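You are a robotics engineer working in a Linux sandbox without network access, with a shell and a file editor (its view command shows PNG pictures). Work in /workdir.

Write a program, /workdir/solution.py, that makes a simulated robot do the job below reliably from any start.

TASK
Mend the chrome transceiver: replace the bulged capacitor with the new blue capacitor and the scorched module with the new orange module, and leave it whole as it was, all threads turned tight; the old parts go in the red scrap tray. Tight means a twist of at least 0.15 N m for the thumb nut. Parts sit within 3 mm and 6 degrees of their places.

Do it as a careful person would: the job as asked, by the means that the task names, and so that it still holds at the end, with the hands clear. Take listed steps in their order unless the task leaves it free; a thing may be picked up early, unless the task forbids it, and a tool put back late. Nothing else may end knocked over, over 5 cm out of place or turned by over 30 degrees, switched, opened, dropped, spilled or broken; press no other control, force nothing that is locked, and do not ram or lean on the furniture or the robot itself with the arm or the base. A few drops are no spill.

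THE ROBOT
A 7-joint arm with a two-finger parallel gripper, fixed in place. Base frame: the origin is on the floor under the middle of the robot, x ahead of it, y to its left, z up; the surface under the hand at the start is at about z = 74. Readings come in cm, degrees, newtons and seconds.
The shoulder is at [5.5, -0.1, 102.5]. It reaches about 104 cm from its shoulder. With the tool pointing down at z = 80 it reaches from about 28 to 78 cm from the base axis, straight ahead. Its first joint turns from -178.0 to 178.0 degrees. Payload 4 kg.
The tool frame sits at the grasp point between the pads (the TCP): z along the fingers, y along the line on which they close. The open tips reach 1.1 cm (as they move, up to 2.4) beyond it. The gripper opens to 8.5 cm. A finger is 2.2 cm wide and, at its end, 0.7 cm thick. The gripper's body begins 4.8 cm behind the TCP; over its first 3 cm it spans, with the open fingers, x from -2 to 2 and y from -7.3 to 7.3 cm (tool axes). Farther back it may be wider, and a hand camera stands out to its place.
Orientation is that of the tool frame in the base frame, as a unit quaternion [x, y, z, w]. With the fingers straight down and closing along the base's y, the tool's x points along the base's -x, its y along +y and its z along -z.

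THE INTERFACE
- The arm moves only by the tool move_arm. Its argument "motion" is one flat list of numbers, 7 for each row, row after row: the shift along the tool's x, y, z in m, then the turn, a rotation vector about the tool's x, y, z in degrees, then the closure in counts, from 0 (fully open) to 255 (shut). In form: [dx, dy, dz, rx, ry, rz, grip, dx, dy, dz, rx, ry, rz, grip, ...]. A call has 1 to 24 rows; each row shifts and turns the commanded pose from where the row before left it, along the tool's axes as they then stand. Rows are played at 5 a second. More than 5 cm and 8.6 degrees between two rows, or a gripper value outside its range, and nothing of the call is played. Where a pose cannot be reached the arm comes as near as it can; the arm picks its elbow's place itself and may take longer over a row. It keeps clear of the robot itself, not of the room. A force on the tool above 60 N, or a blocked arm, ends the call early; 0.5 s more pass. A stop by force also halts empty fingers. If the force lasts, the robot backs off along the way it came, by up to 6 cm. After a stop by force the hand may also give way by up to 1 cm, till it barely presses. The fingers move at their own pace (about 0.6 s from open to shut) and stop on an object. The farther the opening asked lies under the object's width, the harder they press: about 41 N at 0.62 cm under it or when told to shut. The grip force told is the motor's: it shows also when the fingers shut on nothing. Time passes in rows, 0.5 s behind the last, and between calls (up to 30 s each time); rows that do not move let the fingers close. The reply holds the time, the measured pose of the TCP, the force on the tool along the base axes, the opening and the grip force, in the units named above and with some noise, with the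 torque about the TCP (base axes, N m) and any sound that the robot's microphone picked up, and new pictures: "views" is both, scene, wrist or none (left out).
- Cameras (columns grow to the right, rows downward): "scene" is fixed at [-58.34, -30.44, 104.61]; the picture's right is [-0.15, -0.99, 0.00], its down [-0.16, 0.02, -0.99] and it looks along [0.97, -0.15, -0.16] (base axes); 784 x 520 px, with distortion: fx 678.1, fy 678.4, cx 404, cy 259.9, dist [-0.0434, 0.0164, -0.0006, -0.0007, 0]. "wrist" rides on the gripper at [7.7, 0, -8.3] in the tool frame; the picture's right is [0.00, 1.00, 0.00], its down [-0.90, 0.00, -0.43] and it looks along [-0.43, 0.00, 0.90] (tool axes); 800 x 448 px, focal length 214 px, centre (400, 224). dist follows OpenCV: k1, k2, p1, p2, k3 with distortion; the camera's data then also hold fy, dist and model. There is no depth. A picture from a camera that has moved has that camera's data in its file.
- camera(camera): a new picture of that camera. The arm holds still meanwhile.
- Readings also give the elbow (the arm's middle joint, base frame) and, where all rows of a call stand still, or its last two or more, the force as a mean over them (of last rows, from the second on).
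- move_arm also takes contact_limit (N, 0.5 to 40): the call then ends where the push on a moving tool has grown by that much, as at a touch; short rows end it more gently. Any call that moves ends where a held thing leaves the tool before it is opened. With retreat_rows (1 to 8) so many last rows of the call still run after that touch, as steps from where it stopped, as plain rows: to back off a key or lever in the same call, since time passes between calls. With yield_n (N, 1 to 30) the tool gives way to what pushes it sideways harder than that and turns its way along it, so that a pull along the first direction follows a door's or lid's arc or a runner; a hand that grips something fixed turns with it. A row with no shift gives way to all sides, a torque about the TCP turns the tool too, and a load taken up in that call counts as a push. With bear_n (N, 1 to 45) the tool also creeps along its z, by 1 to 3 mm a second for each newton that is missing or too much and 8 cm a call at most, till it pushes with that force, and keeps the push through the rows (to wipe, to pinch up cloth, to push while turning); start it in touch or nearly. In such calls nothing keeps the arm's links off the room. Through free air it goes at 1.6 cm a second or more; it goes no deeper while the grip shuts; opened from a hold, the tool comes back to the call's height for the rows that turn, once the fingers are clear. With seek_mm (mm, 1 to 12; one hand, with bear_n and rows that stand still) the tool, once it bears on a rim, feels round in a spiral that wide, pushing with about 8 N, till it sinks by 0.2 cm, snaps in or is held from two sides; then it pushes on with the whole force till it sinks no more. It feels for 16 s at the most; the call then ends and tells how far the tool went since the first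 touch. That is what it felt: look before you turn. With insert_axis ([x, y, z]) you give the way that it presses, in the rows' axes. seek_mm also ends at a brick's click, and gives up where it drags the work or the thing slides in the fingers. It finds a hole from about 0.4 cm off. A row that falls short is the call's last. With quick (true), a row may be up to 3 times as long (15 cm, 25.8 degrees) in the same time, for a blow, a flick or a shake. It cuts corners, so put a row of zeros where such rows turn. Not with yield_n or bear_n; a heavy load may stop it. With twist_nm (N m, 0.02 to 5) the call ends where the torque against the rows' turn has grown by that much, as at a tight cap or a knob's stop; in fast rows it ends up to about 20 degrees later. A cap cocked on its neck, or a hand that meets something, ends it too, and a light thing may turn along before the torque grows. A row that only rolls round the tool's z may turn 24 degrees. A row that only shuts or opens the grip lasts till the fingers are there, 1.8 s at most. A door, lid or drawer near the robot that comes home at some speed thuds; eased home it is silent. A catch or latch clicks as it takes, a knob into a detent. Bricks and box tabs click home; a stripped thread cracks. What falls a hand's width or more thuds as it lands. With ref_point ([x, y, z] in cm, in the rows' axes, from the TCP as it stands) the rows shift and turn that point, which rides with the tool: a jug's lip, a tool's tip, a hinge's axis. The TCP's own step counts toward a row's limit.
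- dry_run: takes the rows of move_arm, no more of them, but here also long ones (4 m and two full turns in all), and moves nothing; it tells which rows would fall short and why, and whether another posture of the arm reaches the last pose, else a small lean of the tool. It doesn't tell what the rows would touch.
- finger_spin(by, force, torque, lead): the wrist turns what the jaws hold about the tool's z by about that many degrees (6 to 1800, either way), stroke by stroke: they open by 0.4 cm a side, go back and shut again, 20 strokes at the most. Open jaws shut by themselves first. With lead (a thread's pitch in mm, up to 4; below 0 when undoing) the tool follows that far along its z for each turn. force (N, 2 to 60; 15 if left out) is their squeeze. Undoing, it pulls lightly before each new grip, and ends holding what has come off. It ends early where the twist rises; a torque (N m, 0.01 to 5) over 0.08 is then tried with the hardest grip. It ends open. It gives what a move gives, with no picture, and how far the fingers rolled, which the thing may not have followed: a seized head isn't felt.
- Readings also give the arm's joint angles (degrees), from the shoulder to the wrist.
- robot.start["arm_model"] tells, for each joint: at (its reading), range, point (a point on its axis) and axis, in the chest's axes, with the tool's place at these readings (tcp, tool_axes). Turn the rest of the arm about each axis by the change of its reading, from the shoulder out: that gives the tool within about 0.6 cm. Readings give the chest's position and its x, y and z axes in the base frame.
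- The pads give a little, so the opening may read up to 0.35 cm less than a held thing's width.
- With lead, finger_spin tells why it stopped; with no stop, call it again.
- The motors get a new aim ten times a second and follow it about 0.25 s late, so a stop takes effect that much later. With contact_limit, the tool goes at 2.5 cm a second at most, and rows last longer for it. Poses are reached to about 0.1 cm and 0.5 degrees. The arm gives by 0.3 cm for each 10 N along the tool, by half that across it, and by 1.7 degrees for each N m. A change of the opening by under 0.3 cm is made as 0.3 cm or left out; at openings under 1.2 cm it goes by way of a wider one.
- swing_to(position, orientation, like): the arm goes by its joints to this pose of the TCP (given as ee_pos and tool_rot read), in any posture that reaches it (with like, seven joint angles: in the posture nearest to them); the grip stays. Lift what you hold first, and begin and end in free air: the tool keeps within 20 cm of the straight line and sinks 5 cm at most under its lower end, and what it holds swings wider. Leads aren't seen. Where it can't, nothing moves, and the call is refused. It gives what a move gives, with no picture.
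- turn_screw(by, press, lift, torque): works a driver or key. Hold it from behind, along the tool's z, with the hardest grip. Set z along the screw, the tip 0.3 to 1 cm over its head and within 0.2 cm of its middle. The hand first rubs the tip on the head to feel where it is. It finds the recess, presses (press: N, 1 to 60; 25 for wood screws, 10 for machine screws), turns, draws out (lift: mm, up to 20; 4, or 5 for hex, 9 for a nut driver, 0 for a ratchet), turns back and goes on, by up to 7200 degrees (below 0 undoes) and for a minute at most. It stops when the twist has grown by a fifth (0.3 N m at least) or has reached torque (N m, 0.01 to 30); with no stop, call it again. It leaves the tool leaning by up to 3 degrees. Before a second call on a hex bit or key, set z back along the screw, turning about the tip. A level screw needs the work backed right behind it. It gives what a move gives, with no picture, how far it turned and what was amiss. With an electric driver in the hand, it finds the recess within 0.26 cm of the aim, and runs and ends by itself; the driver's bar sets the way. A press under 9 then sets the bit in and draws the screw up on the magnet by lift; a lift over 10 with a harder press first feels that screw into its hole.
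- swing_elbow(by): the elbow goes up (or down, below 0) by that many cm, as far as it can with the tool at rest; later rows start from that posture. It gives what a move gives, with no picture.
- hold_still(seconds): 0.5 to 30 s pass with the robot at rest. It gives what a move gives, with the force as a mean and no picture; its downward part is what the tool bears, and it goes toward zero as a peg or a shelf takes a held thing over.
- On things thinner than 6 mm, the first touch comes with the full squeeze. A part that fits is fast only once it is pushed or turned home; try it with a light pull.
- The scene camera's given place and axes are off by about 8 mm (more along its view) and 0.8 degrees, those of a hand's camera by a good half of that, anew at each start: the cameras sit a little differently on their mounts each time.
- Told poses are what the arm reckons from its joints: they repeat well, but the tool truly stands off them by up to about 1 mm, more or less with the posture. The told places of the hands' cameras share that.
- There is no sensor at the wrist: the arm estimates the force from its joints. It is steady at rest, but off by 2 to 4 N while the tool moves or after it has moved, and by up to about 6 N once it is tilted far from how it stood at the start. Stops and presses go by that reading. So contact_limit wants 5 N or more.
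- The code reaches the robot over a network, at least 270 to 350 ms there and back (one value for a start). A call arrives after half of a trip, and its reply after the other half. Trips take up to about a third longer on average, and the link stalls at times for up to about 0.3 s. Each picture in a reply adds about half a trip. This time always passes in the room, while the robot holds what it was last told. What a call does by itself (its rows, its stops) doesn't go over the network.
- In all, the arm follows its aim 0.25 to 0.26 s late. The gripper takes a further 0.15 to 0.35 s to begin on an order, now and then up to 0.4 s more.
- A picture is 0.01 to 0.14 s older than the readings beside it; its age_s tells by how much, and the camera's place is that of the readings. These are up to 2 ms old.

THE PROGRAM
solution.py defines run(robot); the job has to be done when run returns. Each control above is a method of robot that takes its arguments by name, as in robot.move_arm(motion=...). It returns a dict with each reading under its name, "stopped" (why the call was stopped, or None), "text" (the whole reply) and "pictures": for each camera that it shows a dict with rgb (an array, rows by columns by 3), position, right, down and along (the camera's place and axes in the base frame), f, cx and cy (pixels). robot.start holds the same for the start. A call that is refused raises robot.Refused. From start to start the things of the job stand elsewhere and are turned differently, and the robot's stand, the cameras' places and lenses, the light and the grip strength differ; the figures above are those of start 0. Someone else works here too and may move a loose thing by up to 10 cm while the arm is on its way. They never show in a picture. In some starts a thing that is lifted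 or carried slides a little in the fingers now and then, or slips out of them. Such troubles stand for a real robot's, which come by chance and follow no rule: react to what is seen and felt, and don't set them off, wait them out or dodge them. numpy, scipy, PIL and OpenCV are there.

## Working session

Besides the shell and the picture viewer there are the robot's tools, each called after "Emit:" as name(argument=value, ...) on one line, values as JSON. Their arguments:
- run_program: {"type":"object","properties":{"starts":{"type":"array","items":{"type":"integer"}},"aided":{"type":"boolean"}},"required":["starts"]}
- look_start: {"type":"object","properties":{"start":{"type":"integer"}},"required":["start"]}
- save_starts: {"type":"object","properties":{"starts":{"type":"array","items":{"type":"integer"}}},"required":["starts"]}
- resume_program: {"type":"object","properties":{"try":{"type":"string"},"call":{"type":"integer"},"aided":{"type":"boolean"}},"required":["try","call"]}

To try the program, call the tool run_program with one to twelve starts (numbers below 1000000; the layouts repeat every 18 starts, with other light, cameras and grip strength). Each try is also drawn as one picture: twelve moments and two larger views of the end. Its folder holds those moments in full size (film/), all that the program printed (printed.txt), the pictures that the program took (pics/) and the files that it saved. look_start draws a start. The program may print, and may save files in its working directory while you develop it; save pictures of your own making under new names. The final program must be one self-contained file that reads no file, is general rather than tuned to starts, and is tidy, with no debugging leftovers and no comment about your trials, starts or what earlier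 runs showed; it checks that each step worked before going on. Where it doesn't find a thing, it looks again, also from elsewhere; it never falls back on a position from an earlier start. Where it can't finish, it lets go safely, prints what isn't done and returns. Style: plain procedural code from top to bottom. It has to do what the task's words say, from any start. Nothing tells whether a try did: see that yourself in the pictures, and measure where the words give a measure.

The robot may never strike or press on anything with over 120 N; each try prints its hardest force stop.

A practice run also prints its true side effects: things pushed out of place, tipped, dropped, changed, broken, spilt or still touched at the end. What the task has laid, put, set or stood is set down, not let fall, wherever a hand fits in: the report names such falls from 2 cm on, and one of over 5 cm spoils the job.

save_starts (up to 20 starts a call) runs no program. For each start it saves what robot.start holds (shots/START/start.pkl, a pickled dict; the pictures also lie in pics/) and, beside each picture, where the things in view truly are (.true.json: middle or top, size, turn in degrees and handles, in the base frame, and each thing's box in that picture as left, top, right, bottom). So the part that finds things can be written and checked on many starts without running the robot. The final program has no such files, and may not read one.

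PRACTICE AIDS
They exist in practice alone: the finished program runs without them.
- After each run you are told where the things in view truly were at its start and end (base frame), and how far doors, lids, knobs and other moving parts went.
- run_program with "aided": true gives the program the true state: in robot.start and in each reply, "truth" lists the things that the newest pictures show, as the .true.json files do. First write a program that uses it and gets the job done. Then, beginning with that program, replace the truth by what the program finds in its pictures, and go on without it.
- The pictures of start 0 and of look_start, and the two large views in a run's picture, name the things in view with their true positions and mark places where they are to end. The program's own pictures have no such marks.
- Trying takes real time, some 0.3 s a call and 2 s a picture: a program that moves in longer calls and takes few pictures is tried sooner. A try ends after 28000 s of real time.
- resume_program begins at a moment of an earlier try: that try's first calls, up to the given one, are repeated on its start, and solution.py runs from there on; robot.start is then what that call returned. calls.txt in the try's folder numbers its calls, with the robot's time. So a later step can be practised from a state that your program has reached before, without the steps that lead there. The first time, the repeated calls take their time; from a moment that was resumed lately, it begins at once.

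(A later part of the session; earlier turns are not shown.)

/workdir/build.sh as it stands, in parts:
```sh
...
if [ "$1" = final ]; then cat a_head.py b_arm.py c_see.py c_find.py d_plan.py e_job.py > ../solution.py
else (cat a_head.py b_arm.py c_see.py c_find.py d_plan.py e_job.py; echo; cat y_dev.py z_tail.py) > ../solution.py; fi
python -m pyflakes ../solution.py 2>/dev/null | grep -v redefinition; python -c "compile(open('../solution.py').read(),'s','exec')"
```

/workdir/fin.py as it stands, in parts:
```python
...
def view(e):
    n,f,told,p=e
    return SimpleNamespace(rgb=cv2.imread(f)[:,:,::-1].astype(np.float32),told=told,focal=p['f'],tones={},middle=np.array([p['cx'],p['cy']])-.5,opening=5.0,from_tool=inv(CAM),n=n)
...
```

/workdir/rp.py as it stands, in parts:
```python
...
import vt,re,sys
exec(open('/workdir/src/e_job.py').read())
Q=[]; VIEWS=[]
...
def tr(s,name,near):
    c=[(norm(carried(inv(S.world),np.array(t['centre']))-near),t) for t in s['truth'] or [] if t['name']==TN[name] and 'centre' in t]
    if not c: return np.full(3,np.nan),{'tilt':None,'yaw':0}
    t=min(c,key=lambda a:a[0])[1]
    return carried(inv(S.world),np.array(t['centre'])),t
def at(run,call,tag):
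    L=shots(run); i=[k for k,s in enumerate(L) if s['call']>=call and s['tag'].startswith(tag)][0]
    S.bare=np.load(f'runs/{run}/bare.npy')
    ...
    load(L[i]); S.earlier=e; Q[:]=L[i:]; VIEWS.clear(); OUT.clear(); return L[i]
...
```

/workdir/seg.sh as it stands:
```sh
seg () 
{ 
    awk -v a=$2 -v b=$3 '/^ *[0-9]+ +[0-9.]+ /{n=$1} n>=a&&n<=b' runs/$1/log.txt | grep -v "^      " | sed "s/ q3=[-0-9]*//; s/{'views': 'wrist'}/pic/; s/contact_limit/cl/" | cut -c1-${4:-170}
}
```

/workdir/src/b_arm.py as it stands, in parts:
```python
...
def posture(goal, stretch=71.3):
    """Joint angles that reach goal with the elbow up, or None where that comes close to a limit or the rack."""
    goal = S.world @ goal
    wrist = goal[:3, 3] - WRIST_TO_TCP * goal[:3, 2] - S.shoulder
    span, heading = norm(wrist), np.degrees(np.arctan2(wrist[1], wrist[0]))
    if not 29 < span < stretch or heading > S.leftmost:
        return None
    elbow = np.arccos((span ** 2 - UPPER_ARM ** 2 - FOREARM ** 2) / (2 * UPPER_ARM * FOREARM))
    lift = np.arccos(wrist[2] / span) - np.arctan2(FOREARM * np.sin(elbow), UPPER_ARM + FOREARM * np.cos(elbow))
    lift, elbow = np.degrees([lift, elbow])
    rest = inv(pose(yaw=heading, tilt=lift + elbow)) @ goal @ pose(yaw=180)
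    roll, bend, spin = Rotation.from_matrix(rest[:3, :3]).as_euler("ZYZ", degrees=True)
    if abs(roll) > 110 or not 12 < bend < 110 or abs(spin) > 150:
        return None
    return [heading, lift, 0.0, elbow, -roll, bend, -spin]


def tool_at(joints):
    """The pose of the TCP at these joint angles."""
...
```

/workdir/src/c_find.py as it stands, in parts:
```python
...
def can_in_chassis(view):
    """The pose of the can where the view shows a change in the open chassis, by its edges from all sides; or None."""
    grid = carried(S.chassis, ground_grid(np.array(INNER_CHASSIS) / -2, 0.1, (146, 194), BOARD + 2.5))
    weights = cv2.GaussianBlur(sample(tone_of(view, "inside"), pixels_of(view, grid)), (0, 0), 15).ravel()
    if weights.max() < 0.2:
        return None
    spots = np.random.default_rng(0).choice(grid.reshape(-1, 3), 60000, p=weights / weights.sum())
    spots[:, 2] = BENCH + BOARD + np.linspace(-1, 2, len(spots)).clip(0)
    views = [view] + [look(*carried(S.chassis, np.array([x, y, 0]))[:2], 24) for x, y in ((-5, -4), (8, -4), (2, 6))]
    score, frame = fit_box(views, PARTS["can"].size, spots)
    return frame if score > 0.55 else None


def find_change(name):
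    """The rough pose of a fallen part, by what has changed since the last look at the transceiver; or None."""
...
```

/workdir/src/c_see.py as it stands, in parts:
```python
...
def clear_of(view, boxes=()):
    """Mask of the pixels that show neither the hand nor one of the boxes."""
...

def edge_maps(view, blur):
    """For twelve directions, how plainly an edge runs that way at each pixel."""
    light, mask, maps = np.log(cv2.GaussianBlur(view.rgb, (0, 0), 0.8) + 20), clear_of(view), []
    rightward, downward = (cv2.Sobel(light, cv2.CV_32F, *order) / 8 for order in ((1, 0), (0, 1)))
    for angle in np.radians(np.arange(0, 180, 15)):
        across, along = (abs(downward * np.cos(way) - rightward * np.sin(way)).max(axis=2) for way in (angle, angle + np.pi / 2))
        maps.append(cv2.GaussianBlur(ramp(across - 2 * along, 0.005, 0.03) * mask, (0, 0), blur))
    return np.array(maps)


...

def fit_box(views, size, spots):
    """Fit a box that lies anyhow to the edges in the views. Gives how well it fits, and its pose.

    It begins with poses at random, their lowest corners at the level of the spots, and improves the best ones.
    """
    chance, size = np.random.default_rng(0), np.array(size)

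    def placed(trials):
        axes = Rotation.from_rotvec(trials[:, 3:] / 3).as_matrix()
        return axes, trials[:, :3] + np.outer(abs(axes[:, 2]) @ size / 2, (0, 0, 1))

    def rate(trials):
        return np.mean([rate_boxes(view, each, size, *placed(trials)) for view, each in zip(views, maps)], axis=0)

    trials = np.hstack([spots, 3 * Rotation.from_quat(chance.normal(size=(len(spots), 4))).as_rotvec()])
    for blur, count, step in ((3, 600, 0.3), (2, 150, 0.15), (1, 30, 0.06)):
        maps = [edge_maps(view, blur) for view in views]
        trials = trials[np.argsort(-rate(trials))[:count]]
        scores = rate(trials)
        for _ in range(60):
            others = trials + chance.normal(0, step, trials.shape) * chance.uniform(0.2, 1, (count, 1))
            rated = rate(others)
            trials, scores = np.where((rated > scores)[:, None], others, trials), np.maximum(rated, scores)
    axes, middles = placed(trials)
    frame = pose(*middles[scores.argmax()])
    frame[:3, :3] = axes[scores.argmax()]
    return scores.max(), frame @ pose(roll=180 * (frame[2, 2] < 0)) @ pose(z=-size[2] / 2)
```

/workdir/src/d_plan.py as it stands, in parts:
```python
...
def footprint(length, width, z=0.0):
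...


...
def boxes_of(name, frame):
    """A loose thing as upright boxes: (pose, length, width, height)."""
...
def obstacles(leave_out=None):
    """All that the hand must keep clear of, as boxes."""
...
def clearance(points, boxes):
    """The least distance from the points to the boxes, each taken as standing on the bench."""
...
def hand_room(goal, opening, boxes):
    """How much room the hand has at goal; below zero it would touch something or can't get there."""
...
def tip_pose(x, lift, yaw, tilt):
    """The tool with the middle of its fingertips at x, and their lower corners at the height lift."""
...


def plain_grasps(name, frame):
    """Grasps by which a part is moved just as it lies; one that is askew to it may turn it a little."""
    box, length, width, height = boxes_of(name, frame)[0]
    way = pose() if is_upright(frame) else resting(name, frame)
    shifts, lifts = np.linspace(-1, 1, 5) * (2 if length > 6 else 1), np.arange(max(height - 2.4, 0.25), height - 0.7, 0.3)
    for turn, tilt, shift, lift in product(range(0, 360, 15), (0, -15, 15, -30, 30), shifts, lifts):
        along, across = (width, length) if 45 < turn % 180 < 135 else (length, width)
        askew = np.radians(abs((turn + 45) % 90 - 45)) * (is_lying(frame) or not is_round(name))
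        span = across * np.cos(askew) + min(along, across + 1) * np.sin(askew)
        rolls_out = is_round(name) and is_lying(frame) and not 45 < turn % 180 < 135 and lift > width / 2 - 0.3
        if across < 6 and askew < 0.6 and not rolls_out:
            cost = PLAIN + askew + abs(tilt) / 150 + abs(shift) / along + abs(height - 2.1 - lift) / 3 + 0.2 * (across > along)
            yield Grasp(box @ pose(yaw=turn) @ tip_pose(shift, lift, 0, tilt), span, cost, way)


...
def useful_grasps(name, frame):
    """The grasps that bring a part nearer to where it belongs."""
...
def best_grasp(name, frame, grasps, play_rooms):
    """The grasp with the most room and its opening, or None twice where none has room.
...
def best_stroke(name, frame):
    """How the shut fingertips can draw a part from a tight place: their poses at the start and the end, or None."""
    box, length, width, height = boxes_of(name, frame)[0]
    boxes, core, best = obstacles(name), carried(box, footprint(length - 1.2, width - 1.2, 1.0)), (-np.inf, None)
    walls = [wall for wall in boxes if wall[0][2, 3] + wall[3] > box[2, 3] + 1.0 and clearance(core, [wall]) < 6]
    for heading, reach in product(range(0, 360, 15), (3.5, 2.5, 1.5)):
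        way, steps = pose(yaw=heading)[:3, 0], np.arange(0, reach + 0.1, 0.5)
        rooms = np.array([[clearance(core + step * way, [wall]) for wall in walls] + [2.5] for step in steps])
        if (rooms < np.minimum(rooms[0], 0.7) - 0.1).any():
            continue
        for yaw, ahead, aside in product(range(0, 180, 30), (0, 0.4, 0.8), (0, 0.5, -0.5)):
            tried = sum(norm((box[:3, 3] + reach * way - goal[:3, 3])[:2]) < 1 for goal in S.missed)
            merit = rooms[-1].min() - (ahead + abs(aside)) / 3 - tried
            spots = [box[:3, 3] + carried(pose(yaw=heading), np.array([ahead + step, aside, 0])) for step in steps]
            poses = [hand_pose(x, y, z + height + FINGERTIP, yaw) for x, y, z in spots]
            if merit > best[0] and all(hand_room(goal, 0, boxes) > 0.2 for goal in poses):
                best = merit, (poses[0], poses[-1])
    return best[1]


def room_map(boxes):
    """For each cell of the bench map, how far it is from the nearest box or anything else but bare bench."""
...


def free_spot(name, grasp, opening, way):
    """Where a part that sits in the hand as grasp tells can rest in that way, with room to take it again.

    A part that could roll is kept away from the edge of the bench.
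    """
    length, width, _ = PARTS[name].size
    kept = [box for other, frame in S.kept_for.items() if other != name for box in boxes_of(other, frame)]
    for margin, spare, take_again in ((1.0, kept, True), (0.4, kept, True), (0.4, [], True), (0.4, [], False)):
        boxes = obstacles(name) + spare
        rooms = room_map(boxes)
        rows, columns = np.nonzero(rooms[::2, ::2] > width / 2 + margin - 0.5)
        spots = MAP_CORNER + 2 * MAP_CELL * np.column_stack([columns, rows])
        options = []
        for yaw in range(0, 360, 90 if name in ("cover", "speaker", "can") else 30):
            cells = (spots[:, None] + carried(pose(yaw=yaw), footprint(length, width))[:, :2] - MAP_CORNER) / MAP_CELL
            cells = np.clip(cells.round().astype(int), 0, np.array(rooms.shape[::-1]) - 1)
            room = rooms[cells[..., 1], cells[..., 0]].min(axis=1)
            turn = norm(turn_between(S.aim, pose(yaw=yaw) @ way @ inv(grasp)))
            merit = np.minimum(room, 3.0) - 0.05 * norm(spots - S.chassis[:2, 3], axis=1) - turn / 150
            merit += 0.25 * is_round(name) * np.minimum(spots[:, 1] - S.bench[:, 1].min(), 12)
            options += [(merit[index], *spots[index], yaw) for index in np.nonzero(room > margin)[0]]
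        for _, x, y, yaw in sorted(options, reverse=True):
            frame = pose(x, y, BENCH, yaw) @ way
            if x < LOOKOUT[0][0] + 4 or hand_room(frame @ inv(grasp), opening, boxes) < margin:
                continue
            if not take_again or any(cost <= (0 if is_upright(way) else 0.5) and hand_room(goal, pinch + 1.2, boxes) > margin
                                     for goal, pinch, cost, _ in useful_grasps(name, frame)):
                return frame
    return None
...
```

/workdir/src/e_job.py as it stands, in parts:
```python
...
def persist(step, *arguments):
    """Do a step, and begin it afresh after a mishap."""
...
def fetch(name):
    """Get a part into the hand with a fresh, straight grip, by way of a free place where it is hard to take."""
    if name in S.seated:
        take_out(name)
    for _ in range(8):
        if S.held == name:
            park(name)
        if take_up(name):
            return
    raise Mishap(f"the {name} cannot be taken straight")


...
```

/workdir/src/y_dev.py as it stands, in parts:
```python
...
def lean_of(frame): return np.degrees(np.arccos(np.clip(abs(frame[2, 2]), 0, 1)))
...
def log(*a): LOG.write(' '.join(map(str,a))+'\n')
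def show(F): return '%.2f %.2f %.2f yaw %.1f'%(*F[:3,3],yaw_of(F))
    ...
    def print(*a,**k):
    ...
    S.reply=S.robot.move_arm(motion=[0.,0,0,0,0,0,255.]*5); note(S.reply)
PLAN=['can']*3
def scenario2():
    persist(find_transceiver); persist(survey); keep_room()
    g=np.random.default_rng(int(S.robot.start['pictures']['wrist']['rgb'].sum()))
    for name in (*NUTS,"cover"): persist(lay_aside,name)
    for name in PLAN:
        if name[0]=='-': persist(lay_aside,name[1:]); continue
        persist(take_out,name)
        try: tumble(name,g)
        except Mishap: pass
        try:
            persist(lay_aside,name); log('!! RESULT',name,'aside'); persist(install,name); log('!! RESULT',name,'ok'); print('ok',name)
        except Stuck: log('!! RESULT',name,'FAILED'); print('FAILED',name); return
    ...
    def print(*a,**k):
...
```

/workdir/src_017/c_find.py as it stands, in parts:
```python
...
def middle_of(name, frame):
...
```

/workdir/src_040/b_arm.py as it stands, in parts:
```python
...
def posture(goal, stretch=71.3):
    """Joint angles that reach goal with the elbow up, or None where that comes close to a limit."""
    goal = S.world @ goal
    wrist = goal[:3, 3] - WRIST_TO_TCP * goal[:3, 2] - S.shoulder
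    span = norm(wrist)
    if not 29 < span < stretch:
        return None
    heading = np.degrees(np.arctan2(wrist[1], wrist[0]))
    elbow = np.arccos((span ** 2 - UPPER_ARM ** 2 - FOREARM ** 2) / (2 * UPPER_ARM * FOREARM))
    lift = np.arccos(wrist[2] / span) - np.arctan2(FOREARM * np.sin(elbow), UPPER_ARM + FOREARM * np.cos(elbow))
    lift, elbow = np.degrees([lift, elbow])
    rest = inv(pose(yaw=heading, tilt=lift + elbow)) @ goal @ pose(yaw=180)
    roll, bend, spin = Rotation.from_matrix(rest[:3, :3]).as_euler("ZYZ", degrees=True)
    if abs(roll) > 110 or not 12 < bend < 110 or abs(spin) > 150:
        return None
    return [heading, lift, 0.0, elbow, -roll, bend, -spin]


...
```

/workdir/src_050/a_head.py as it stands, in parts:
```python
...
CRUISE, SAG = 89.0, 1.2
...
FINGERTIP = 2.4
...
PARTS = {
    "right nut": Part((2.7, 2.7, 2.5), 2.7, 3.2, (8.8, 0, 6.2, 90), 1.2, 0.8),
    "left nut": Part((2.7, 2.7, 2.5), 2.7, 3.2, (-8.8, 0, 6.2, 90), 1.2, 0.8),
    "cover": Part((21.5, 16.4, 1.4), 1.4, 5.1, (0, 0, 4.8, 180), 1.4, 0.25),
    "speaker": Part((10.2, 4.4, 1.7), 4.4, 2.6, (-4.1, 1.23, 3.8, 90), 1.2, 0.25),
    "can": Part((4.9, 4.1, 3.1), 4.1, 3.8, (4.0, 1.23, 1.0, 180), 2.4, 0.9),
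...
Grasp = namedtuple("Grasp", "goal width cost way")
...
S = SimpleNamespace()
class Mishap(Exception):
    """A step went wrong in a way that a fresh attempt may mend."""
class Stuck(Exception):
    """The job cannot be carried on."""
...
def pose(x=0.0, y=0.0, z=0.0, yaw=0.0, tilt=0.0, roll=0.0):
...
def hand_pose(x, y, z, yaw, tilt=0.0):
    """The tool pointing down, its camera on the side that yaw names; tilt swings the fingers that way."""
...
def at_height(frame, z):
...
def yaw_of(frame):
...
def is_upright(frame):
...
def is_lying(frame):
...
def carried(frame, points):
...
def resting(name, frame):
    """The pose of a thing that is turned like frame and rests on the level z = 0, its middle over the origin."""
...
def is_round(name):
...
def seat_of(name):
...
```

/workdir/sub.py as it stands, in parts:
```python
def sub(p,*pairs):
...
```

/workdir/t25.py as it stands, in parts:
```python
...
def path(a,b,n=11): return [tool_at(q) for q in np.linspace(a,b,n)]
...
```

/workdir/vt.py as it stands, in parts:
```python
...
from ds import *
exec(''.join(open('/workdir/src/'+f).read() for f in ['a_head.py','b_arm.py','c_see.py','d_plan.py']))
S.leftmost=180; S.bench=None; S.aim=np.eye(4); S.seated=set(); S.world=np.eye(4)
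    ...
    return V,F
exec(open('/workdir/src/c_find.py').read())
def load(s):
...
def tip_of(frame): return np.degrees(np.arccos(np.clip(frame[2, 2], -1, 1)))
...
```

```bash
cd /workdir; . ./seg.sh; seg 053_start2 404 426 230; grep -n REFUSED runs/053_*/log.txt | cut -c1-220; seg 053_start5 139 178 150 | grep -v pic; free -g | head -2; nproc; python -c "import numpy; print(numpy.__version__)"
```

```text
 404 1618.6 swing   2.01  -0.79  88.97 y  90 l  6 w4.96 F[ 1  1 -4]  
 405 1619.8 move_   2.04  -0.82  89.04 y  90 l  6 w4.96 F[ 1  0 -3] pic 
   locate-in box score 0.69 err 0.10 0.01 -0.07 dyaw -1.3 tilt 169/10 11s
   locate-in can 2.69 4.29 75.30 yaw -166.3 err 0.10 0.01 -0.07 dyaw -1.3 tilt 169/10
>> seize can
 406 1641.9 move_   2.04  -0.82  89.03 y  90 l  6 w5.48 F[ 1  0 -3]  
 407 1650.6 swing   2.83   3.74  88.95 y -76 l 21 w5.48 F[ 0  0 -3]  
 408 1651.8 move_   2.81   3.72  87.11 y -76 l 20 w5.48 F[ 1 -1 -3]  
 409 1656.6 move_   2.85   3.72  78.92 y -76 l 20 w5.48 F[ 0  1 -3] {'cl': 6} 
 410 1658.6 move_   2.86   3.73  78.98 y -76 l 20 w4.92 F[ 0  1 -3]  
 411 1662.4 move_   2.87   3.77  82.05 y -76 l 20 w4.92 F[ 0  0 -4] {'cl': 7} 
 412 1663.7 move_   2.88   3.70  88.95 y -76 l 20 w4.92 F[ 1  0 -5]  
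>> lay_aside can
>> park can
>> free_spot can
 413 1664.9 move_   2.87   3.74  88.95 y -76 l 20 w4.92 F[ 1  0 -4] pic 
   inhand lifted can [-0.04 -0.03 -0.16] tilt 170/10 dyaw -0.3 w 4.92
!! REFUSED swing_to it found no way there; nothing moved [-10.  27.   0. 114.  51.  21. 100.] [-58.7, 43.9, 2.6, 74.3, -16.2, 45.2, -141.2]
 414 1673.7 swing   0.83  -7.50  93.04 y  80 l  0 w4.92 F[ 1  1 -2]  
 415 1675.4 swing -13.87  -6.97  92.96 y  95 l  0 w4.92 F[ 1  2 -1]  
 416 1677.3 swing -31.01 -14.29  93.01 y 115 l  0 w4.92 F[ 1 -1 -2]  
 417 1684.1 swing -30.95 -14.21  88.97 y -90 l 30 w4.92 F[ 2 -1 -5]  
 418 1685.5 move_ -30.93 -14.23  81.23 y -90 l 30 w4.92 F[ 3 -1 -4]  
 419 1688.2 move_ -26.90 -12.87  81.18 y -95 l 31 w4.92 F[  9 -14 -18] {'cl': 6} STOP the forearm leant on something, up to 221 N hardest press of base, trunk or arm so far: 173 N
 420 1691.6 move_ -20.02  -7.72  95.43 y-139 l 50 w4.92 F[ -7  -9 -14]  STOP the forearm leant on something, up to 196 N hardest press of base, trunk or arm so far: 173 N
!! park the arm was stopped on its way
!! lay_aside the arm was stopped on its way
!! RESULT can FAILED
>> park can
>> free_spot can
 421 1694.5 swing -21.88  -8.15  95.72 y-139 l 51 w4.92 F[-2 -1 -7]  STOP the forearm leant on something, up to 90 N hardest press of base, trunk or arm so far: 173 N stopped: the arm was blocked (forearm on something outside); th
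!! park the arm was stopped on its way
 422 1696.9 move_ -22.10  -8.31  96.00 y-140 l 52 w4.92 F[ -3  -4 -10] {'cl': 6} STOP the forearm leant on something, up to 69 N hardest press of base, trunk or arm so far: 173 N
 423 1699.4 move_ -22.34  -8.25  96.27 y-141 l 53 w5.92 F[ 1 -1 -8]   the forearm leant on something, up to 48 N heard: thud hardest press of base, trunk or arm so far: 173 N
 424 1701.8 move_ -22.32 -10.77  97.83 y-140 l 53 w5.92 F[ 1  0 -7]   the forearm leant on something, up to 7 N hardest press of base, trunk or arm so far: 173 N
runs/053_start2/log.txt:784:!! REFUSED swing_to it found no way there; nothing moved [-10.  27.   0. 114.  51.  21. 100.] [-58.7, 43.9, 2.6, 74.3, -16.2, 45.2, -141.2]
   locate-in box score 0.72 err 0.11 0.05 0.03 dyaw 0.5 tilt 130/51 11s
   locate-in can 6.44 2.60 76.64 yaw 167.6 err 0.11 0.05 0.03 dyaw 0.5 tilt 130/51
>> seize can
 140  727.5 move_   1.94  -0.86  89.01 y  90 l  6 w7.95 F[1 0 0]  
 141  729.0 swing   6.54   2.67  89.03 y  77 l 15 w7.95 F[-2 -1 -1]  
 142  730.0 move_   6.50   2.67  89.03 y  78 l 15 w7.95 F[-1 -1 -1]  
 143  734.4 move_   6.42   2.73  81.87 y  78 l 15 w7.95 F[-1  0 -1] {'cl': 6} 
 144  736.9 move_   6.54   2.67  81.99 y  78 l 15 w0.00 F[ 0 -1  1]  STOP
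 145  738.3 move_   6.52   2.66  82.02 y  78 l 15 w1.00 F[ 0 -1  0]  
!! seize the fingers did not get the can
!! recover the fingers did not get the can
 146  739.5 move_   6.50   2.64  89.15 y  78 l 15 w1.00 F[ 1 -1 -1]  
>> recover can
 147  741.1 swing  -0.06  -6.82  92.99 y  90 l  6 w1.00 F[2 0 1]  
 148  742.5 move_  -0.02  -6.82  92.97 y  90 l  6 w2.40 F[1 0 1]  
 150  745.6 swing  -5.01 -10.85  89.00 y  90 l  6 w2.40 F[ 0 -1  1]  
 152  748.6 swing   8.00 -10.80  88.96 y  90 l  6 w2.40 F[0 0 0]  
 154  752.0 swing   2.03  -0.79  88.99 y  90 l  6 w2.40 F[0 1 1]  
   locate-in box score 0.83 err 0.09 0.02 0.05 dyaw -1.0 tilt 114/67 12s
   locate-in can 7.62 2.46 76.94 yaw 178.2 err 0.09 0.02 0.05 dyaw -1.0 tilt 114/67
>> seize can
 156  781.6 move_   2.03  -0.81  89.01 y  90 l  6 w8.53 F[0 1 1]  
 157  784.7 swing   8.20   1.76  89.01 y 103 l 30 w8.53 F[ 1  0 -1]  
 158  785.7 move_   8.19   1.77  89.04 y 103 l 30 w8.53 F[ 1  0 -1]  
 159  790.3 move_   8.15   1.75  81.74 y 103 l 30 w8.53 F[-2  0  0] {'cl': 6} 
 160  792.3 move_   9.94   1.85  82.20 y 102 l 30 w0.45 F[16  3  1]  
 161  794.4 move_   9.91   1.85  82.19 y 103 l 30 w1.48 F[1 0 1]  
!! seize the fingers did not get the can
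!! recover the fingers did not get the can
 162  795.7 move_   8.15   1.78  89.00 y 103 l 30 w1.48 F[-1 -1 -2]  
>> recover can
 163  798.8 swing   0.02  -6.79  92.94 y  90 l  6 w1.48 F[2 0 1]  
 164  800.0 move_   0.02  -6.79  92.91 y  90 l  6 w2.40 F[ 1 -1  1]  
 166  803.1 swing  -5.04 -10.85  88.96 y  90 l  6 w2.40 F[1 1 1]  
 168  806.1 swing   8.04 -10.87  88.98 y  90 l  6 w2.40 F[-1 -1  0]  
 170  809.5 swing   2.02  -0.85  88.89 y  90 l  6 w2.40 F[1 0 2]  
   locate-in box score 0.82 err 0.12 -0.01 0.06 dyaw -0.1 tilt 114/66 13s
   locate-in can 7.34 2.36 76.94 yaw -1.0 err 0.12 -0.01 0.06 dyaw -0.1 tilt 114/66
>> seize can
 172  841.4 move_   2.01  -0.86  88.97 y  90 l  6 w8.53 F[1 0 2]  
 173  849.3 swing   8.08   2.36  89.01 y -61 l 15 w8.53 F[ 1  1 -2]  
 174  850.3 move_   8.09   2.35  89.00 y -61 l 15 w8.53 F[ 1  1 -2]  
 175  854.7 move_   8.07   2.44  81.75 y -61 l 15 w8.53 F[-1  0 -1] {'cl': 6} 
 176  856.7 move_   8.09   2.49  81.92 y -61 l 15 w0.00 F[-1 -1  2]  
 177  858.1 move_   7.98   2.41  81.89 y -61 l 15 w1.00 F[-3 -2  2]  
!! seize the fingers did not get the can
!! recover the fingers did not get the can
 178  859.2 move_   8.15   2.41  88.95 y -61 l 15 w1.00 F[-1 -1 -2]  
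>> recover can
               total        used        free      shared  buff/cache   available
Mem:               3           0           3           0           0           3
2
2.3.5
```

```bash
cd /workdir; cat > t38.py <<'EOF'
from rp import *
s=at('053_start1',421,'measure'); print(s['call'],{k:show(v) for k,v in S.place.items()},S.kept_for.keys(),S.leftmost)
F=S.place['can']; print(F)
B=obstacles('can')
for g in useful_grasps('can',F):
    room=hand_room(g.goal,g.width+1.2,B); print(show(g.goal),'lean %.0f'%lean_of(g.goal),'room %.2f'%room,posture(g.goal) is not None,posture(at_height(g.goal,CRUISE)) is not None,room>-.1 and free_spot('can',inv(g.goal)@F,g.width+1,g.way))
R=room_map(B); im=cv2.applyColorMap((np.clip(R,0,6)*42).astype(np.uint8)[::-1],cv2.COLORMAP_JET); cv2.imwrite('v/a.png',cv2.resize(im,None,fx=6,fy=6,interpolation=cv2.INTER_NEAREST))
print(carried(inv(S.world),S.shoulder))
EOF
python t38.py
```

```text
438 {'tray': '18.64 1.04 74.00 yaw 167.31', 'new module': '29.05 -12.71 74.00 yaw 78.32', 'new capacitor': '-0.60 -15.60 74.90 yaw -0.00', 'right nut': '27.04 8.12 74.00 yaw 7.43', 'left nut': '28.03 -3.08 74.00 yaw 14.01', 'cover': '-26.01 0.06 74.00 yaw -179.95', 'can': '-23.09 -14.55 76.05 yaw 176.78'} dict_keys(['speaker']) 25.667518011923594
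[[ -1.    -0.     0.06 -23.09]
 [  0.06   0.     1.   -14.55]
 [ -0.     1.    -0.    76.05]
 [  0.     0.     0.     1.  ]]
-22.93 -11.75 77.99 yaw -93.22 lean 28 room 2.14 True True None
-22.93 -11.75 78.24 yaw -93.22 lean 28 room 2.39 True True None
-22.92 -11.57 77.95 yaw -93.22 lean 35 room 0.60 True True None
-22.92 -11.57 78.20 yaw -93.22 lean 35 room 0.85 True True None
-22.91 -11.43 77.87 yaw -93.22 lean 42 room -0.31 True True False
-22.91 -11.43 78.12 yaw -93.22 lean 42 room -0.16 True True False
-22.91 -11.38 77.82 yaw 86.78 lean 45 room -9.00 False False False
-22.91 -11.38 78.07 yaw 86.78 lean 45 room -9.00 False False False
[  1.34 -52.01 102.47]
```

```bash
cd /workdir; grep -A12 "^ 413 " runs/053_start2/log.txt | cut -c1-130; grep -n "^41[6-9]\|^420" runs/053_start2/calls.txt; ls runs/053_start2/film; cat > t39.py <<'EOF'
from rp import *
s=at('053_start2',413,''); print(S.leftmost,carried(inv(S.world),S.shoulder),yaw_of(S.world))
for z in (89,81.2,78):
    for t in (30,-30):
        g=hand_pose(-30.93,-14.23,z,-90,t); p=posture(g); print(z,t,p and np.round(p),(g[:3,3]-30.95*g[:3,2]))
EOF
python t39.py; grep -h "q3=" runs/0{39,40,41,43,45,46,52,53}_*/log.txt | grep -o "q3=[-0-9]*" | cut -c4- | awk '{a=$1<0?-$1:$1; b=int(a/10)*10; c[b]++} END{for(k in c) print k,c[k]}' | sort -n
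```

```text
 413 1664.9 move_   2.87   3.74  88.95 y -76 l 20 w4.92 F[ 1  0 -4] q3=2 {'views': 'wrist'} 
   inhand lifted can [-0.04 -0.03 -0.16] tilt 170/10 dyaw -0.3 w 4.92
!! REFUSED swing_to it found no way there; nothing moved [-10.  27.   0. 114.  51.  21. 100.] [-58.7, 43.9, 2.6, 74.3, -16.2, 45.2
 414 1673.7 swing   0.83  -7.50  93.04 y  80 l  0 w4.92 F[ 1  1 -2] q3=0  
 415 1675.4 swing -13.87  -6.97  92.96 y  95 l  0 w4.92 F[ 1  2 -1] q3=0  
 416 1677.3 swing -31.01 -14.29  93.01 y 115 l  0 w4.92 F[ 1 -1 -2] q3=0  
 417 1684.1 swing -30.95 -14.21  88.97 y -90 l 30 w4.92 F[ 2 -1 -5] q3=-2  
 418 1685.5 move_ -30.93 -14.23  81.23 y -90 l 30 w4.92 F[ 3 -1 -4] q3=22  
 419 1688.2 move_ -26.90 -12.87  81.18 y -95 l 31 w4.92 F[  9 -14 -18] q3=27 {'contact_limit': 6} STOP the forearm leant on someth
 420 1691.6 move_ -20.02  -7.72  95.43 y-139 l 50 w4.92 F[ -7  -9 -14] q3=53  STOP the forearm leant on something, up to 196 N har
!! park the arm was stopped on its way
!! lay_aside the arm was stopped on its way
!! RESULT can FAILED
416:416 1677.3 s swing_to
417:417 1684.1 s swing_to
418:418 1685.5 s move_arm
419:419 1688.2 s move_arm
420:420 1691.6 s move_arm
00_0s.png
01_36s.png
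02_54s.png
03_90s.png
04_270s.png
05_370s.png
06_619s.png
07_774s.png
08_961s.png
09_1185s.png
10_1425s.png
11_1702s.png
-0.7419032686918292 [ -8.8  -61.69 102.47] -135.01030837346406
89 30 None [-30.93   1.24 115.8 ]
89 -30 [-10.  27.   0. 114.  51.  22. 100.] [-30.93 -29.7  115.8 ]
81.2 30 None [-30.93   1.24 108.  ]
81.2 -30 [-10.  37.   0. 117.  88.  17.  61.] [-30.93 -29.7  108.  ]
78 30 None [-30.93   1.24 104.8 ]
78 -30 [-10.  41.   0. 118. 105.  17.  43.] [-30.93 -29.7  104.8 ]
0 21859
10 145
20 147
30 362
40 378
50 99
60 3
90 2
```

```bash
cd /workdir; python - <<'EOF'
from sub import sub
sub('b_arm.py',('''    if not 29 < span < stretch or heading > S.leftmost:
''','''    if not 29 < span < stretch:
'''),
('''    if abs(roll) > 110 or not 12 < bend < 110 or abs(spin) > 150:
        return None
''','''    if abs(roll) > 110 or not 12 < bend < 110 or abs(spin) > 150:
        return None
    # With the wrist rolled and nearly straight, the arm swings its elbow out as it moves.
    if heading + 10 * abs(np.sin(np.radians(roll)) / np.tan(np.radians(bend))) > S.leftmost:
        return None
'''))
sub('c_see.py',('''def edge_maps(view, blur):
    """For twelve directions, how plainly an edge runs that way at each pixel."""
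    light, mask, maps = np.log(cv2.GaussianBlur(view.rgb, (0, 0), 0.8) + 20), clear_of(view), []
''','''def edge_maps(view, blur, boxes):
    """For twelve directions, how plainly an edge runs that way at each pixel that shows none of the boxes."""
    light, mask, maps = np.log(cv2.GaussianBlur(view.rgb, (0, 0), 0.8) + 20), clear_of(view, boxes), []
'''),
('''* mask, (0, 0), blur))
''','''* mask, (0, 0), blur).astype(np.float16))
'''),
('def fit_box(views, size, spots):','def fit_box(views, size, spots, boxes):'),
('''        return axes, trials[:, :3] + np.outer(abs(axes[:, 2]) @ size / 2, (0, 0, 1))
''','''        heights = np.maximum(trials[:, 2], floor) + abs(axes[:, 2]) @ size / 2
        return axes, np.column_stack([trials[:, :2], heights])
'''),
('''    chance, size = np.random.default_rng(0), np.array(size)
''','''    chance, size, floor = np.random.default_rng(0), np.array(size), spots[:, 2].min() - 0.2
'''),
('''        maps = [edge_maps(view, blur) for view in views]
        trials = trials[np.argsort(-rate(trials))[:count]]
''','''        maps = [edge_maps(view, blur, boxes) for view in views]
        trials = trials[np.argsort(-np.concatenate([rate(batch) for batch in np.array_split(trials, 50)]))[:count]]
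'''))
sub('c_find.py',('''    score, frame = fit_box(views, PARTS["can"].size, spots)
''','''    speaker = [(seat_of("speaker"), 6.4, 4.8, 1.7), (seat_of("speaker"), 10.6, 2.6, 0.2)] * ("speaker" in S.seated)
    score, frame = fit_box(views, PARTS["can"].size, spots, speaker)
'''),('score > 0.55 else None','score > 0.5 else None'))
sub('d_plan.py',('''    way = pose() if is_upright(frame) else resting(name, frame)
    shifts''','''    way = pose() if is_upright(frame) else resting(name, frame)
    on_edge = 0.0 if is_round(name) else np.sin(2 * np.arccos(min(abs(box[:3, 2] @ frame[:3, :3]).max(), 1)))
    height -= 1.2 * on_edge
    shifts'''),
('''            yield Grasp(box @ pose(yaw=turn) @ tip_pose(shift, lift, 0, tilt), span, cost, way)
''','''            goal = box @ pose(yaw=turn) @ tip_pose(shift, lift, 0, tilt)
            yield Grasp(goal, span, cost + 2 * on_edge * (1 - abs(goal[:3, 1] @ frame[:3, :3]).max()), way)
'''),
('''    A part that could roll is kept away from the edge of the bench.
''','''    A part that could roll is kept away from the edge of the bench, and a lying one is best righted
    when its top does not point away from the robot.
'''),
('''            options += [(merit[index]''','''            merit -= 2 * max((pose(yaw=yaw) @ way)[1, 2] - 0.5, 0) / 0.5 * is_lying(way)
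            options += [(merit[index]'''))
sub('d_plan.py',('2 * max((pose(yaw=yaw) @ way)[1, 2] - 0.5, 0) / 0.5 * is_lying(way)','2 * (is_lying(way) and (pose(yaw=yaw) @ way)[1, 2] > 0.7)'))
sub('e_job.py',('raise Mishap(f"the {name} cannot be taken straight")','raise Stuck(f"the {name} cannot be taken straight")'))
sub('z_tail.py',('''            s.n+=1
''','''            s.n+=1
            if PLAN and s.n==470: raise RuntimeError('too long')
'''))
EOF
cat > t40.py <<'EOF'
from rp import *
import vt,resource
def redo(run,call):
    s=at(run,call,'find_change'); t0=time.process_time(); F=find_change('can'); c,t=tr(s,'can',np.array([0,0,76]))
    t1=time.process_time(); S.missed=[]; g,o=best_grasp('can',F,plain_grasps('can',F),(3,2,1.2,.6)) if F is not None else (None,None)
    print(run,s['call'],'none' if F is None else ('err %s t%.0f/%s'%(np.round(middle_of('can',F)-c,1),tip_of(F),t['tilt'])),np.round(c,1),'%.0fs %.0fs'%(t1-t0,time.process_time()-t1),g and 'grasp %s lean %.0f w%.1f o%.1f cost %.2f room %.2f'%(show(g.goal),lean_of(g.goal),g.width,o,g.cost,hand_room(g.goal,o,obstacles('can'))),resource.getrusage(0).ru_maxrss//1000,'MB',flush=True)
    if F is not None and (g is None or g.cost>1.6): st=best_stroke('can',F); print('   stroke',st and (show(st[0]),show(st[1])))
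if __name__=='__main__':
  for a in sys.argv[1:]:
    r,c=a.split('/'); redo('053_start'+r,int(c))
EOF
grep -n "box score" runs/053_start1[46]/log.txt | head -20; (python t40.py 5/130 5/146 5/162 5/205 5/214 > v/o1.txt &  python t40.py 4/130 2/306 2/317 1/356 1/244; wait; cat v/o1.txt)
```

```text
runs/053_start14/log.txt:303:   locate-in box score 0.72 err -0.11 -0.09 -0.03 dyaw -0.5 tilt 156/21 13s
runs/053_start14/log.txt:325:   locate-in box score 0.75 err -0.20 0.02 -0.07 dyaw -0.7 tilt 180/0 12s
runs/053_start14/log.txt:348:   locate-in box score 0.74 err -0.08 0.03 0.17 dyaw -1.4 tilt 180/2 12s
runs/053_start14/log.txt:620:   locate-in box score 0.82 err -0.14 -0.13 0.05 dyaw -1.3 tilt 90/87 13s
runs/053_start14/log.txt:794:   locate-in box score 0.85 err -0.13 -0.10 0.01 dyaw 0.0 tilt 8/6 9s
runs/053_start16/log.txt:302:   locate-in box score 0.72 err 0.09 -0.00 0.01 dyaw 0.6 tilt 103/78 12s
runs/053_start16/log.txt:493:   locate-in box score 0.72 err 0.14 0.01 -0.12 dyaw 2.1 tilt 30/27 12s
runs/053_start16/log.txt:610:   locate-in box score 0.71 err 0.00 -4.09 -3.37 dyaw 14.8 tilt 100/87 11s
runs/053_start16/log.txt:632:   locate-in box score 0.70 err 0.11 0.15 0.14 dyaw -0.3 tilt 100/84 12s
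053_start4 138 err [ 0.3 -0.1 -0.2] t15/165 [ 3.5  5.6 77.2] 15s 31s grasp 3.03 5.56 79.67 yaw -96.60 lean 15 w4.9 o6.1 cost 1.40 room 0.33 255 MB
053_start2 310 err [ 0.1 -0.   0. ] t37/144 [ 1.7  4.5 77.5] 16s 1s None 255 MB
   stroke ('1.85 3.61 81.79 yaw -180.00', '4.27 4.26 81.79 yaw -180.00')
053_start2 319 err [ 0.1  0.1 -0. ] t35/144 [ 1.7  4.5 77.5] 16s 1s None 258 MB
   stroke ('1.86 3.72 81.71 yaw -180.00', '3.31 4.11 81.71 yaw -180.00')
053_start1 361 err [-0.3  0.1  0.4] t79/104 [ 3.8  4.3 77.4] 16s 3s grasp 3.51 4.34 80.07 yaw -93.56 lean 0 w5.1 o6.3 cost 1.10 room 0.86 262 MB
053_start1 248 err [-0.1  0.  -0. ] t40/139 [ 1.5 -1.9 77.5] 17s 13s grasp 2.78 -1.00 79.34 yaw -149.83 lean 30 w6.1 o8.5 cost 1.52 room 0.77 267 MB
053_start5 133 err [ 0.1  0.1 -0. ] t50/130 [ 6.6  3.7 77.6] 15s 19s None 256 MB
   stroke None
053_start5 149 err [ 0.1 -0.   0. ] t67/114 [ 7.6  3.9 77.5] 13s 21s None 256 MB
   stroke None
053_start5 165 err [ 0.1 -0.   0.1] t66/114 [ 7.2  3.8 77.5] 17s 20s None 258 MB
   stroke None
053_start5 217 err [0.1 0.1 0.1] t34/146 [ 6.9  4.1 77.6] 17s 1s None 258 MB
   stroke None
053_start5 217 err [0.1 0.1 0.1] t34/146 [ 6.9  4.1 77.6] 16s 1s None 258 MB
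   stroke None
```

```bash
cd /workdir; python - <<'EOF'
from sub import sub
sub('d_plan.py',('''        for yaw, ahead, aside in product(range(0, 180, 30), (0, 0.4, 0.8), (0, 0.5, -0.5)):''','''        for tilt, yaw, ahead, aside in product((0, 15), range(0, 180, 30), (0, 0.4, 0.8), (0, 0.5, -0.5)):'''),
('merit = rooms[-1].min() - (ahead + abs(aside)) / 3 - tried','merit = rooms[-1].min() - (ahead + abs(aside)) / 3 - tried - tilt / 30'),
('poses = [hand_pose(x, y, z + height + FINGERTIP, yaw) for x, y, z in spots]','poses = [pose(x, y) @ tip_pose(0, z + height, yaw, tilt) for x, y, z in spots]'))
EOF
cat > t41.py <<'EOF'
from t40 import *
import os
for a in sys.argv[1:]:
    r,c=a.split('/'); f='v/F_%s_%s.npy'%(r,c); s=at('053_start'+r,int(c),'find_change')
    if not os.path.exists(f): np.save(f,find_change('can'))
    F=np.load(f); S.missed=[]; t0=time.process_time(); st=best_stroke('can',F); print(a,middle_of('can',F),'stroke',st and (show(st[0]),show(st[1]),lean_of(st[0])),'%.0fs'%(time.process_time()-t0),posture(hand_pose(*middle_of('can',F)[:2],89,90)))
EOF
(python t41.py 5/130 5/146 > v/o1.txt &  python t41.py 5/205 2/306; wait; cat v/o1.txt)
```

```text
5/205 [ 7.04  4.19 77.69] stroke ('6.39 3.03 82.10 yaw -150.00', '3.01 3.94 82.10 yaw -150.00', np.float64(15.000000000000018)) 1s None
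2/306 [ 1.77  4.54 77.53] stroke ('1.85 3.61 81.79 yaw -180.00', '4.27 4.26 81.79 yaw -180.00', np.float64(0.0)) 1s [np.float64(-54.0777649551164), np.float64(58.689886208622205), 0.0, np.float64(39.36183767605398), np.float64(7.951386703658792e-16), np.float64(81.94827611532382), np.float64(9.067456581652346)]
5/130 [ 6.73  3.82 77.58] stroke None 0s None
5/146 [ 7.66  3.86 77.54] stroke None 0s None
```

```bash
cd /workdir; cat > t42.py <<'EOF'
from t40 import *
for a in ('5/130','5/146'):
    r,c=a.split('/'); s=at('053_start'+r,int(c),'find_change'); F=np.load('v/F_%s_%s.npy'%(r,c))
    box,l,w,h=boxes_of('can',F)[0]; print(show(box),l,w,h)
    boxes,core=obstacles('can'),carried(box,footprint(l-1.2,w-1.2,1.0))
    walls=[x for x in boxes if x[0][2,3]+x[3]>box[2,3]+1 and clearance(core,[x])<3]
    print([(np.round(x[0][:2,3],1).tolist()) for x in walls])
    for hd in (165,180,195):
        way=pose(yaw=hd)[:3,0]; print(hd); print(np.array([[clearance(core+st*way,[x]) for x in walls] for st in (0,.5,1,1.5)]))
EOF
python t42.py
```

```text
6.73 3.82 74.96 yaw -13.17 5.010583406103134 5.0087591135312355 5.239179096291551
[[8.8, -0.0], [10.3, -0.0], [-0.0, 7.8], [5.8, 6.5], [7.3, 6.1], [4.0, 1.2]]
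165
[[ 0.87  1.06  1.45 -0.03 -0.11  0.06]
 [ 1.08  1.55  1.32 -0.13 -0.1   0.05]
 [ 1.44  2.03  1.2  -0.12 -0.08  0.03]
 [ 1.87  2.51  1.07 -0.1  -0.17  0.02]]
180
[[ 0.87  1.06  1.45 -0.03 -0.11  0.06]
 [ 0.97  1.56  1.45 -0.    0.03 -0.08]
 [ 1.27  2.06  1.45  0.14  0.03 -0.19]
 [ 1.68  2.56  1.45  0.28  0.18 -0.23]]
195
[[ 0.87  1.06  1.45 -0.03 -0.11  0.06]
 [ 0.85  1.55  1.58  0.13  0.1  -0.21]
 [ 1.09  2.03  1.71  0.4   0.29 -0.34]
 [ 1.46  2.51  1.84  0.56  0.57 -0.62]]
7.66 3.86 75.04 yaw 178.83 4.92251810115577 4.436259369849116 4.998004174948932
[[8.8, -0.0], [10.3, -0.0], [-0.0, 7.8], [5.8, 6.5], [7.3, 6.1], [14.6, 4.0], [16.9, -2.5], [4.0, 1.2]]
165
[[ 1.54  0.53  2.05  0.45  0.08  2.81  2.81  0.29]
 [ 1.67  1.01  1.92  0.32 -0.04  3.29  3.29  0.21]
 [ 1.79  1.5   1.79  0.21 -0.16  3.78  3.78  0.33]
 [ 1.92  1.98  1.66  0.09 -0.16  4.27  4.27  0.45]]
180
[[1.54 0.53 2.05 0.45 0.08 2.81 2.81 0.29]
 [1.54 1.03 2.05 0.45 0.09 3.24 3.24 0.08]
 [1.54 1.53 2.05 0.46 0.1  3.69 3.69 0.07]
 [1.54 2.03 2.05 0.48 0.1  4.16 4.16 0.06]]
195
[[ 1.54  0.53  2.05  0.45  0.08  2.81  2.81  0.29]
 [ 1.41  1.01  2.18  0.58  0.22  3.17  3.17 -0.05]
 [ 1.28  1.5   2.31  0.72  0.35  3.56  3.56 -0.18]
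 [ 1.15  1.98  2.44  0.87  0.49  3.98  3.98 -0.32]]
```

```bash
cd /workdir; python - <<'EOF'
from sub import sub
sub('d_plan.py',('np.minimum(rooms[0], 0.7) - 0.1','np.minimum(rooms[0], 0.7) - 0.25'))
sub('y_dev.py',("PLAN=['can']*3","PLAN=['-can']+['speaker']*3+['+can','can']"),
("        if name[0]=='-': persist(lay_aside,name[1:]); continue\n","        if name[0] in '+-': persist(lay_aside if name[0]=='-' else install,name[1:]); continue\n"))
EOF
python t41.py 5/130 5/146; ./build.sh
```

```text
5/130 [ 6.73  3.82 77.58] stroke ('6.19 3.51 82.81 yaw -150.00', '3.78 4.16 82.81 yaw -150.00', np.float64(15.000000000000018)) 1s None
5/146 [ 7.66  3.86 77.54] stroke ('7.12 3.55 82.64 yaw -150.00', '5.62 3.55 82.64 yaw -150.00', np.float64(15.000000000000018)) 0s None
```

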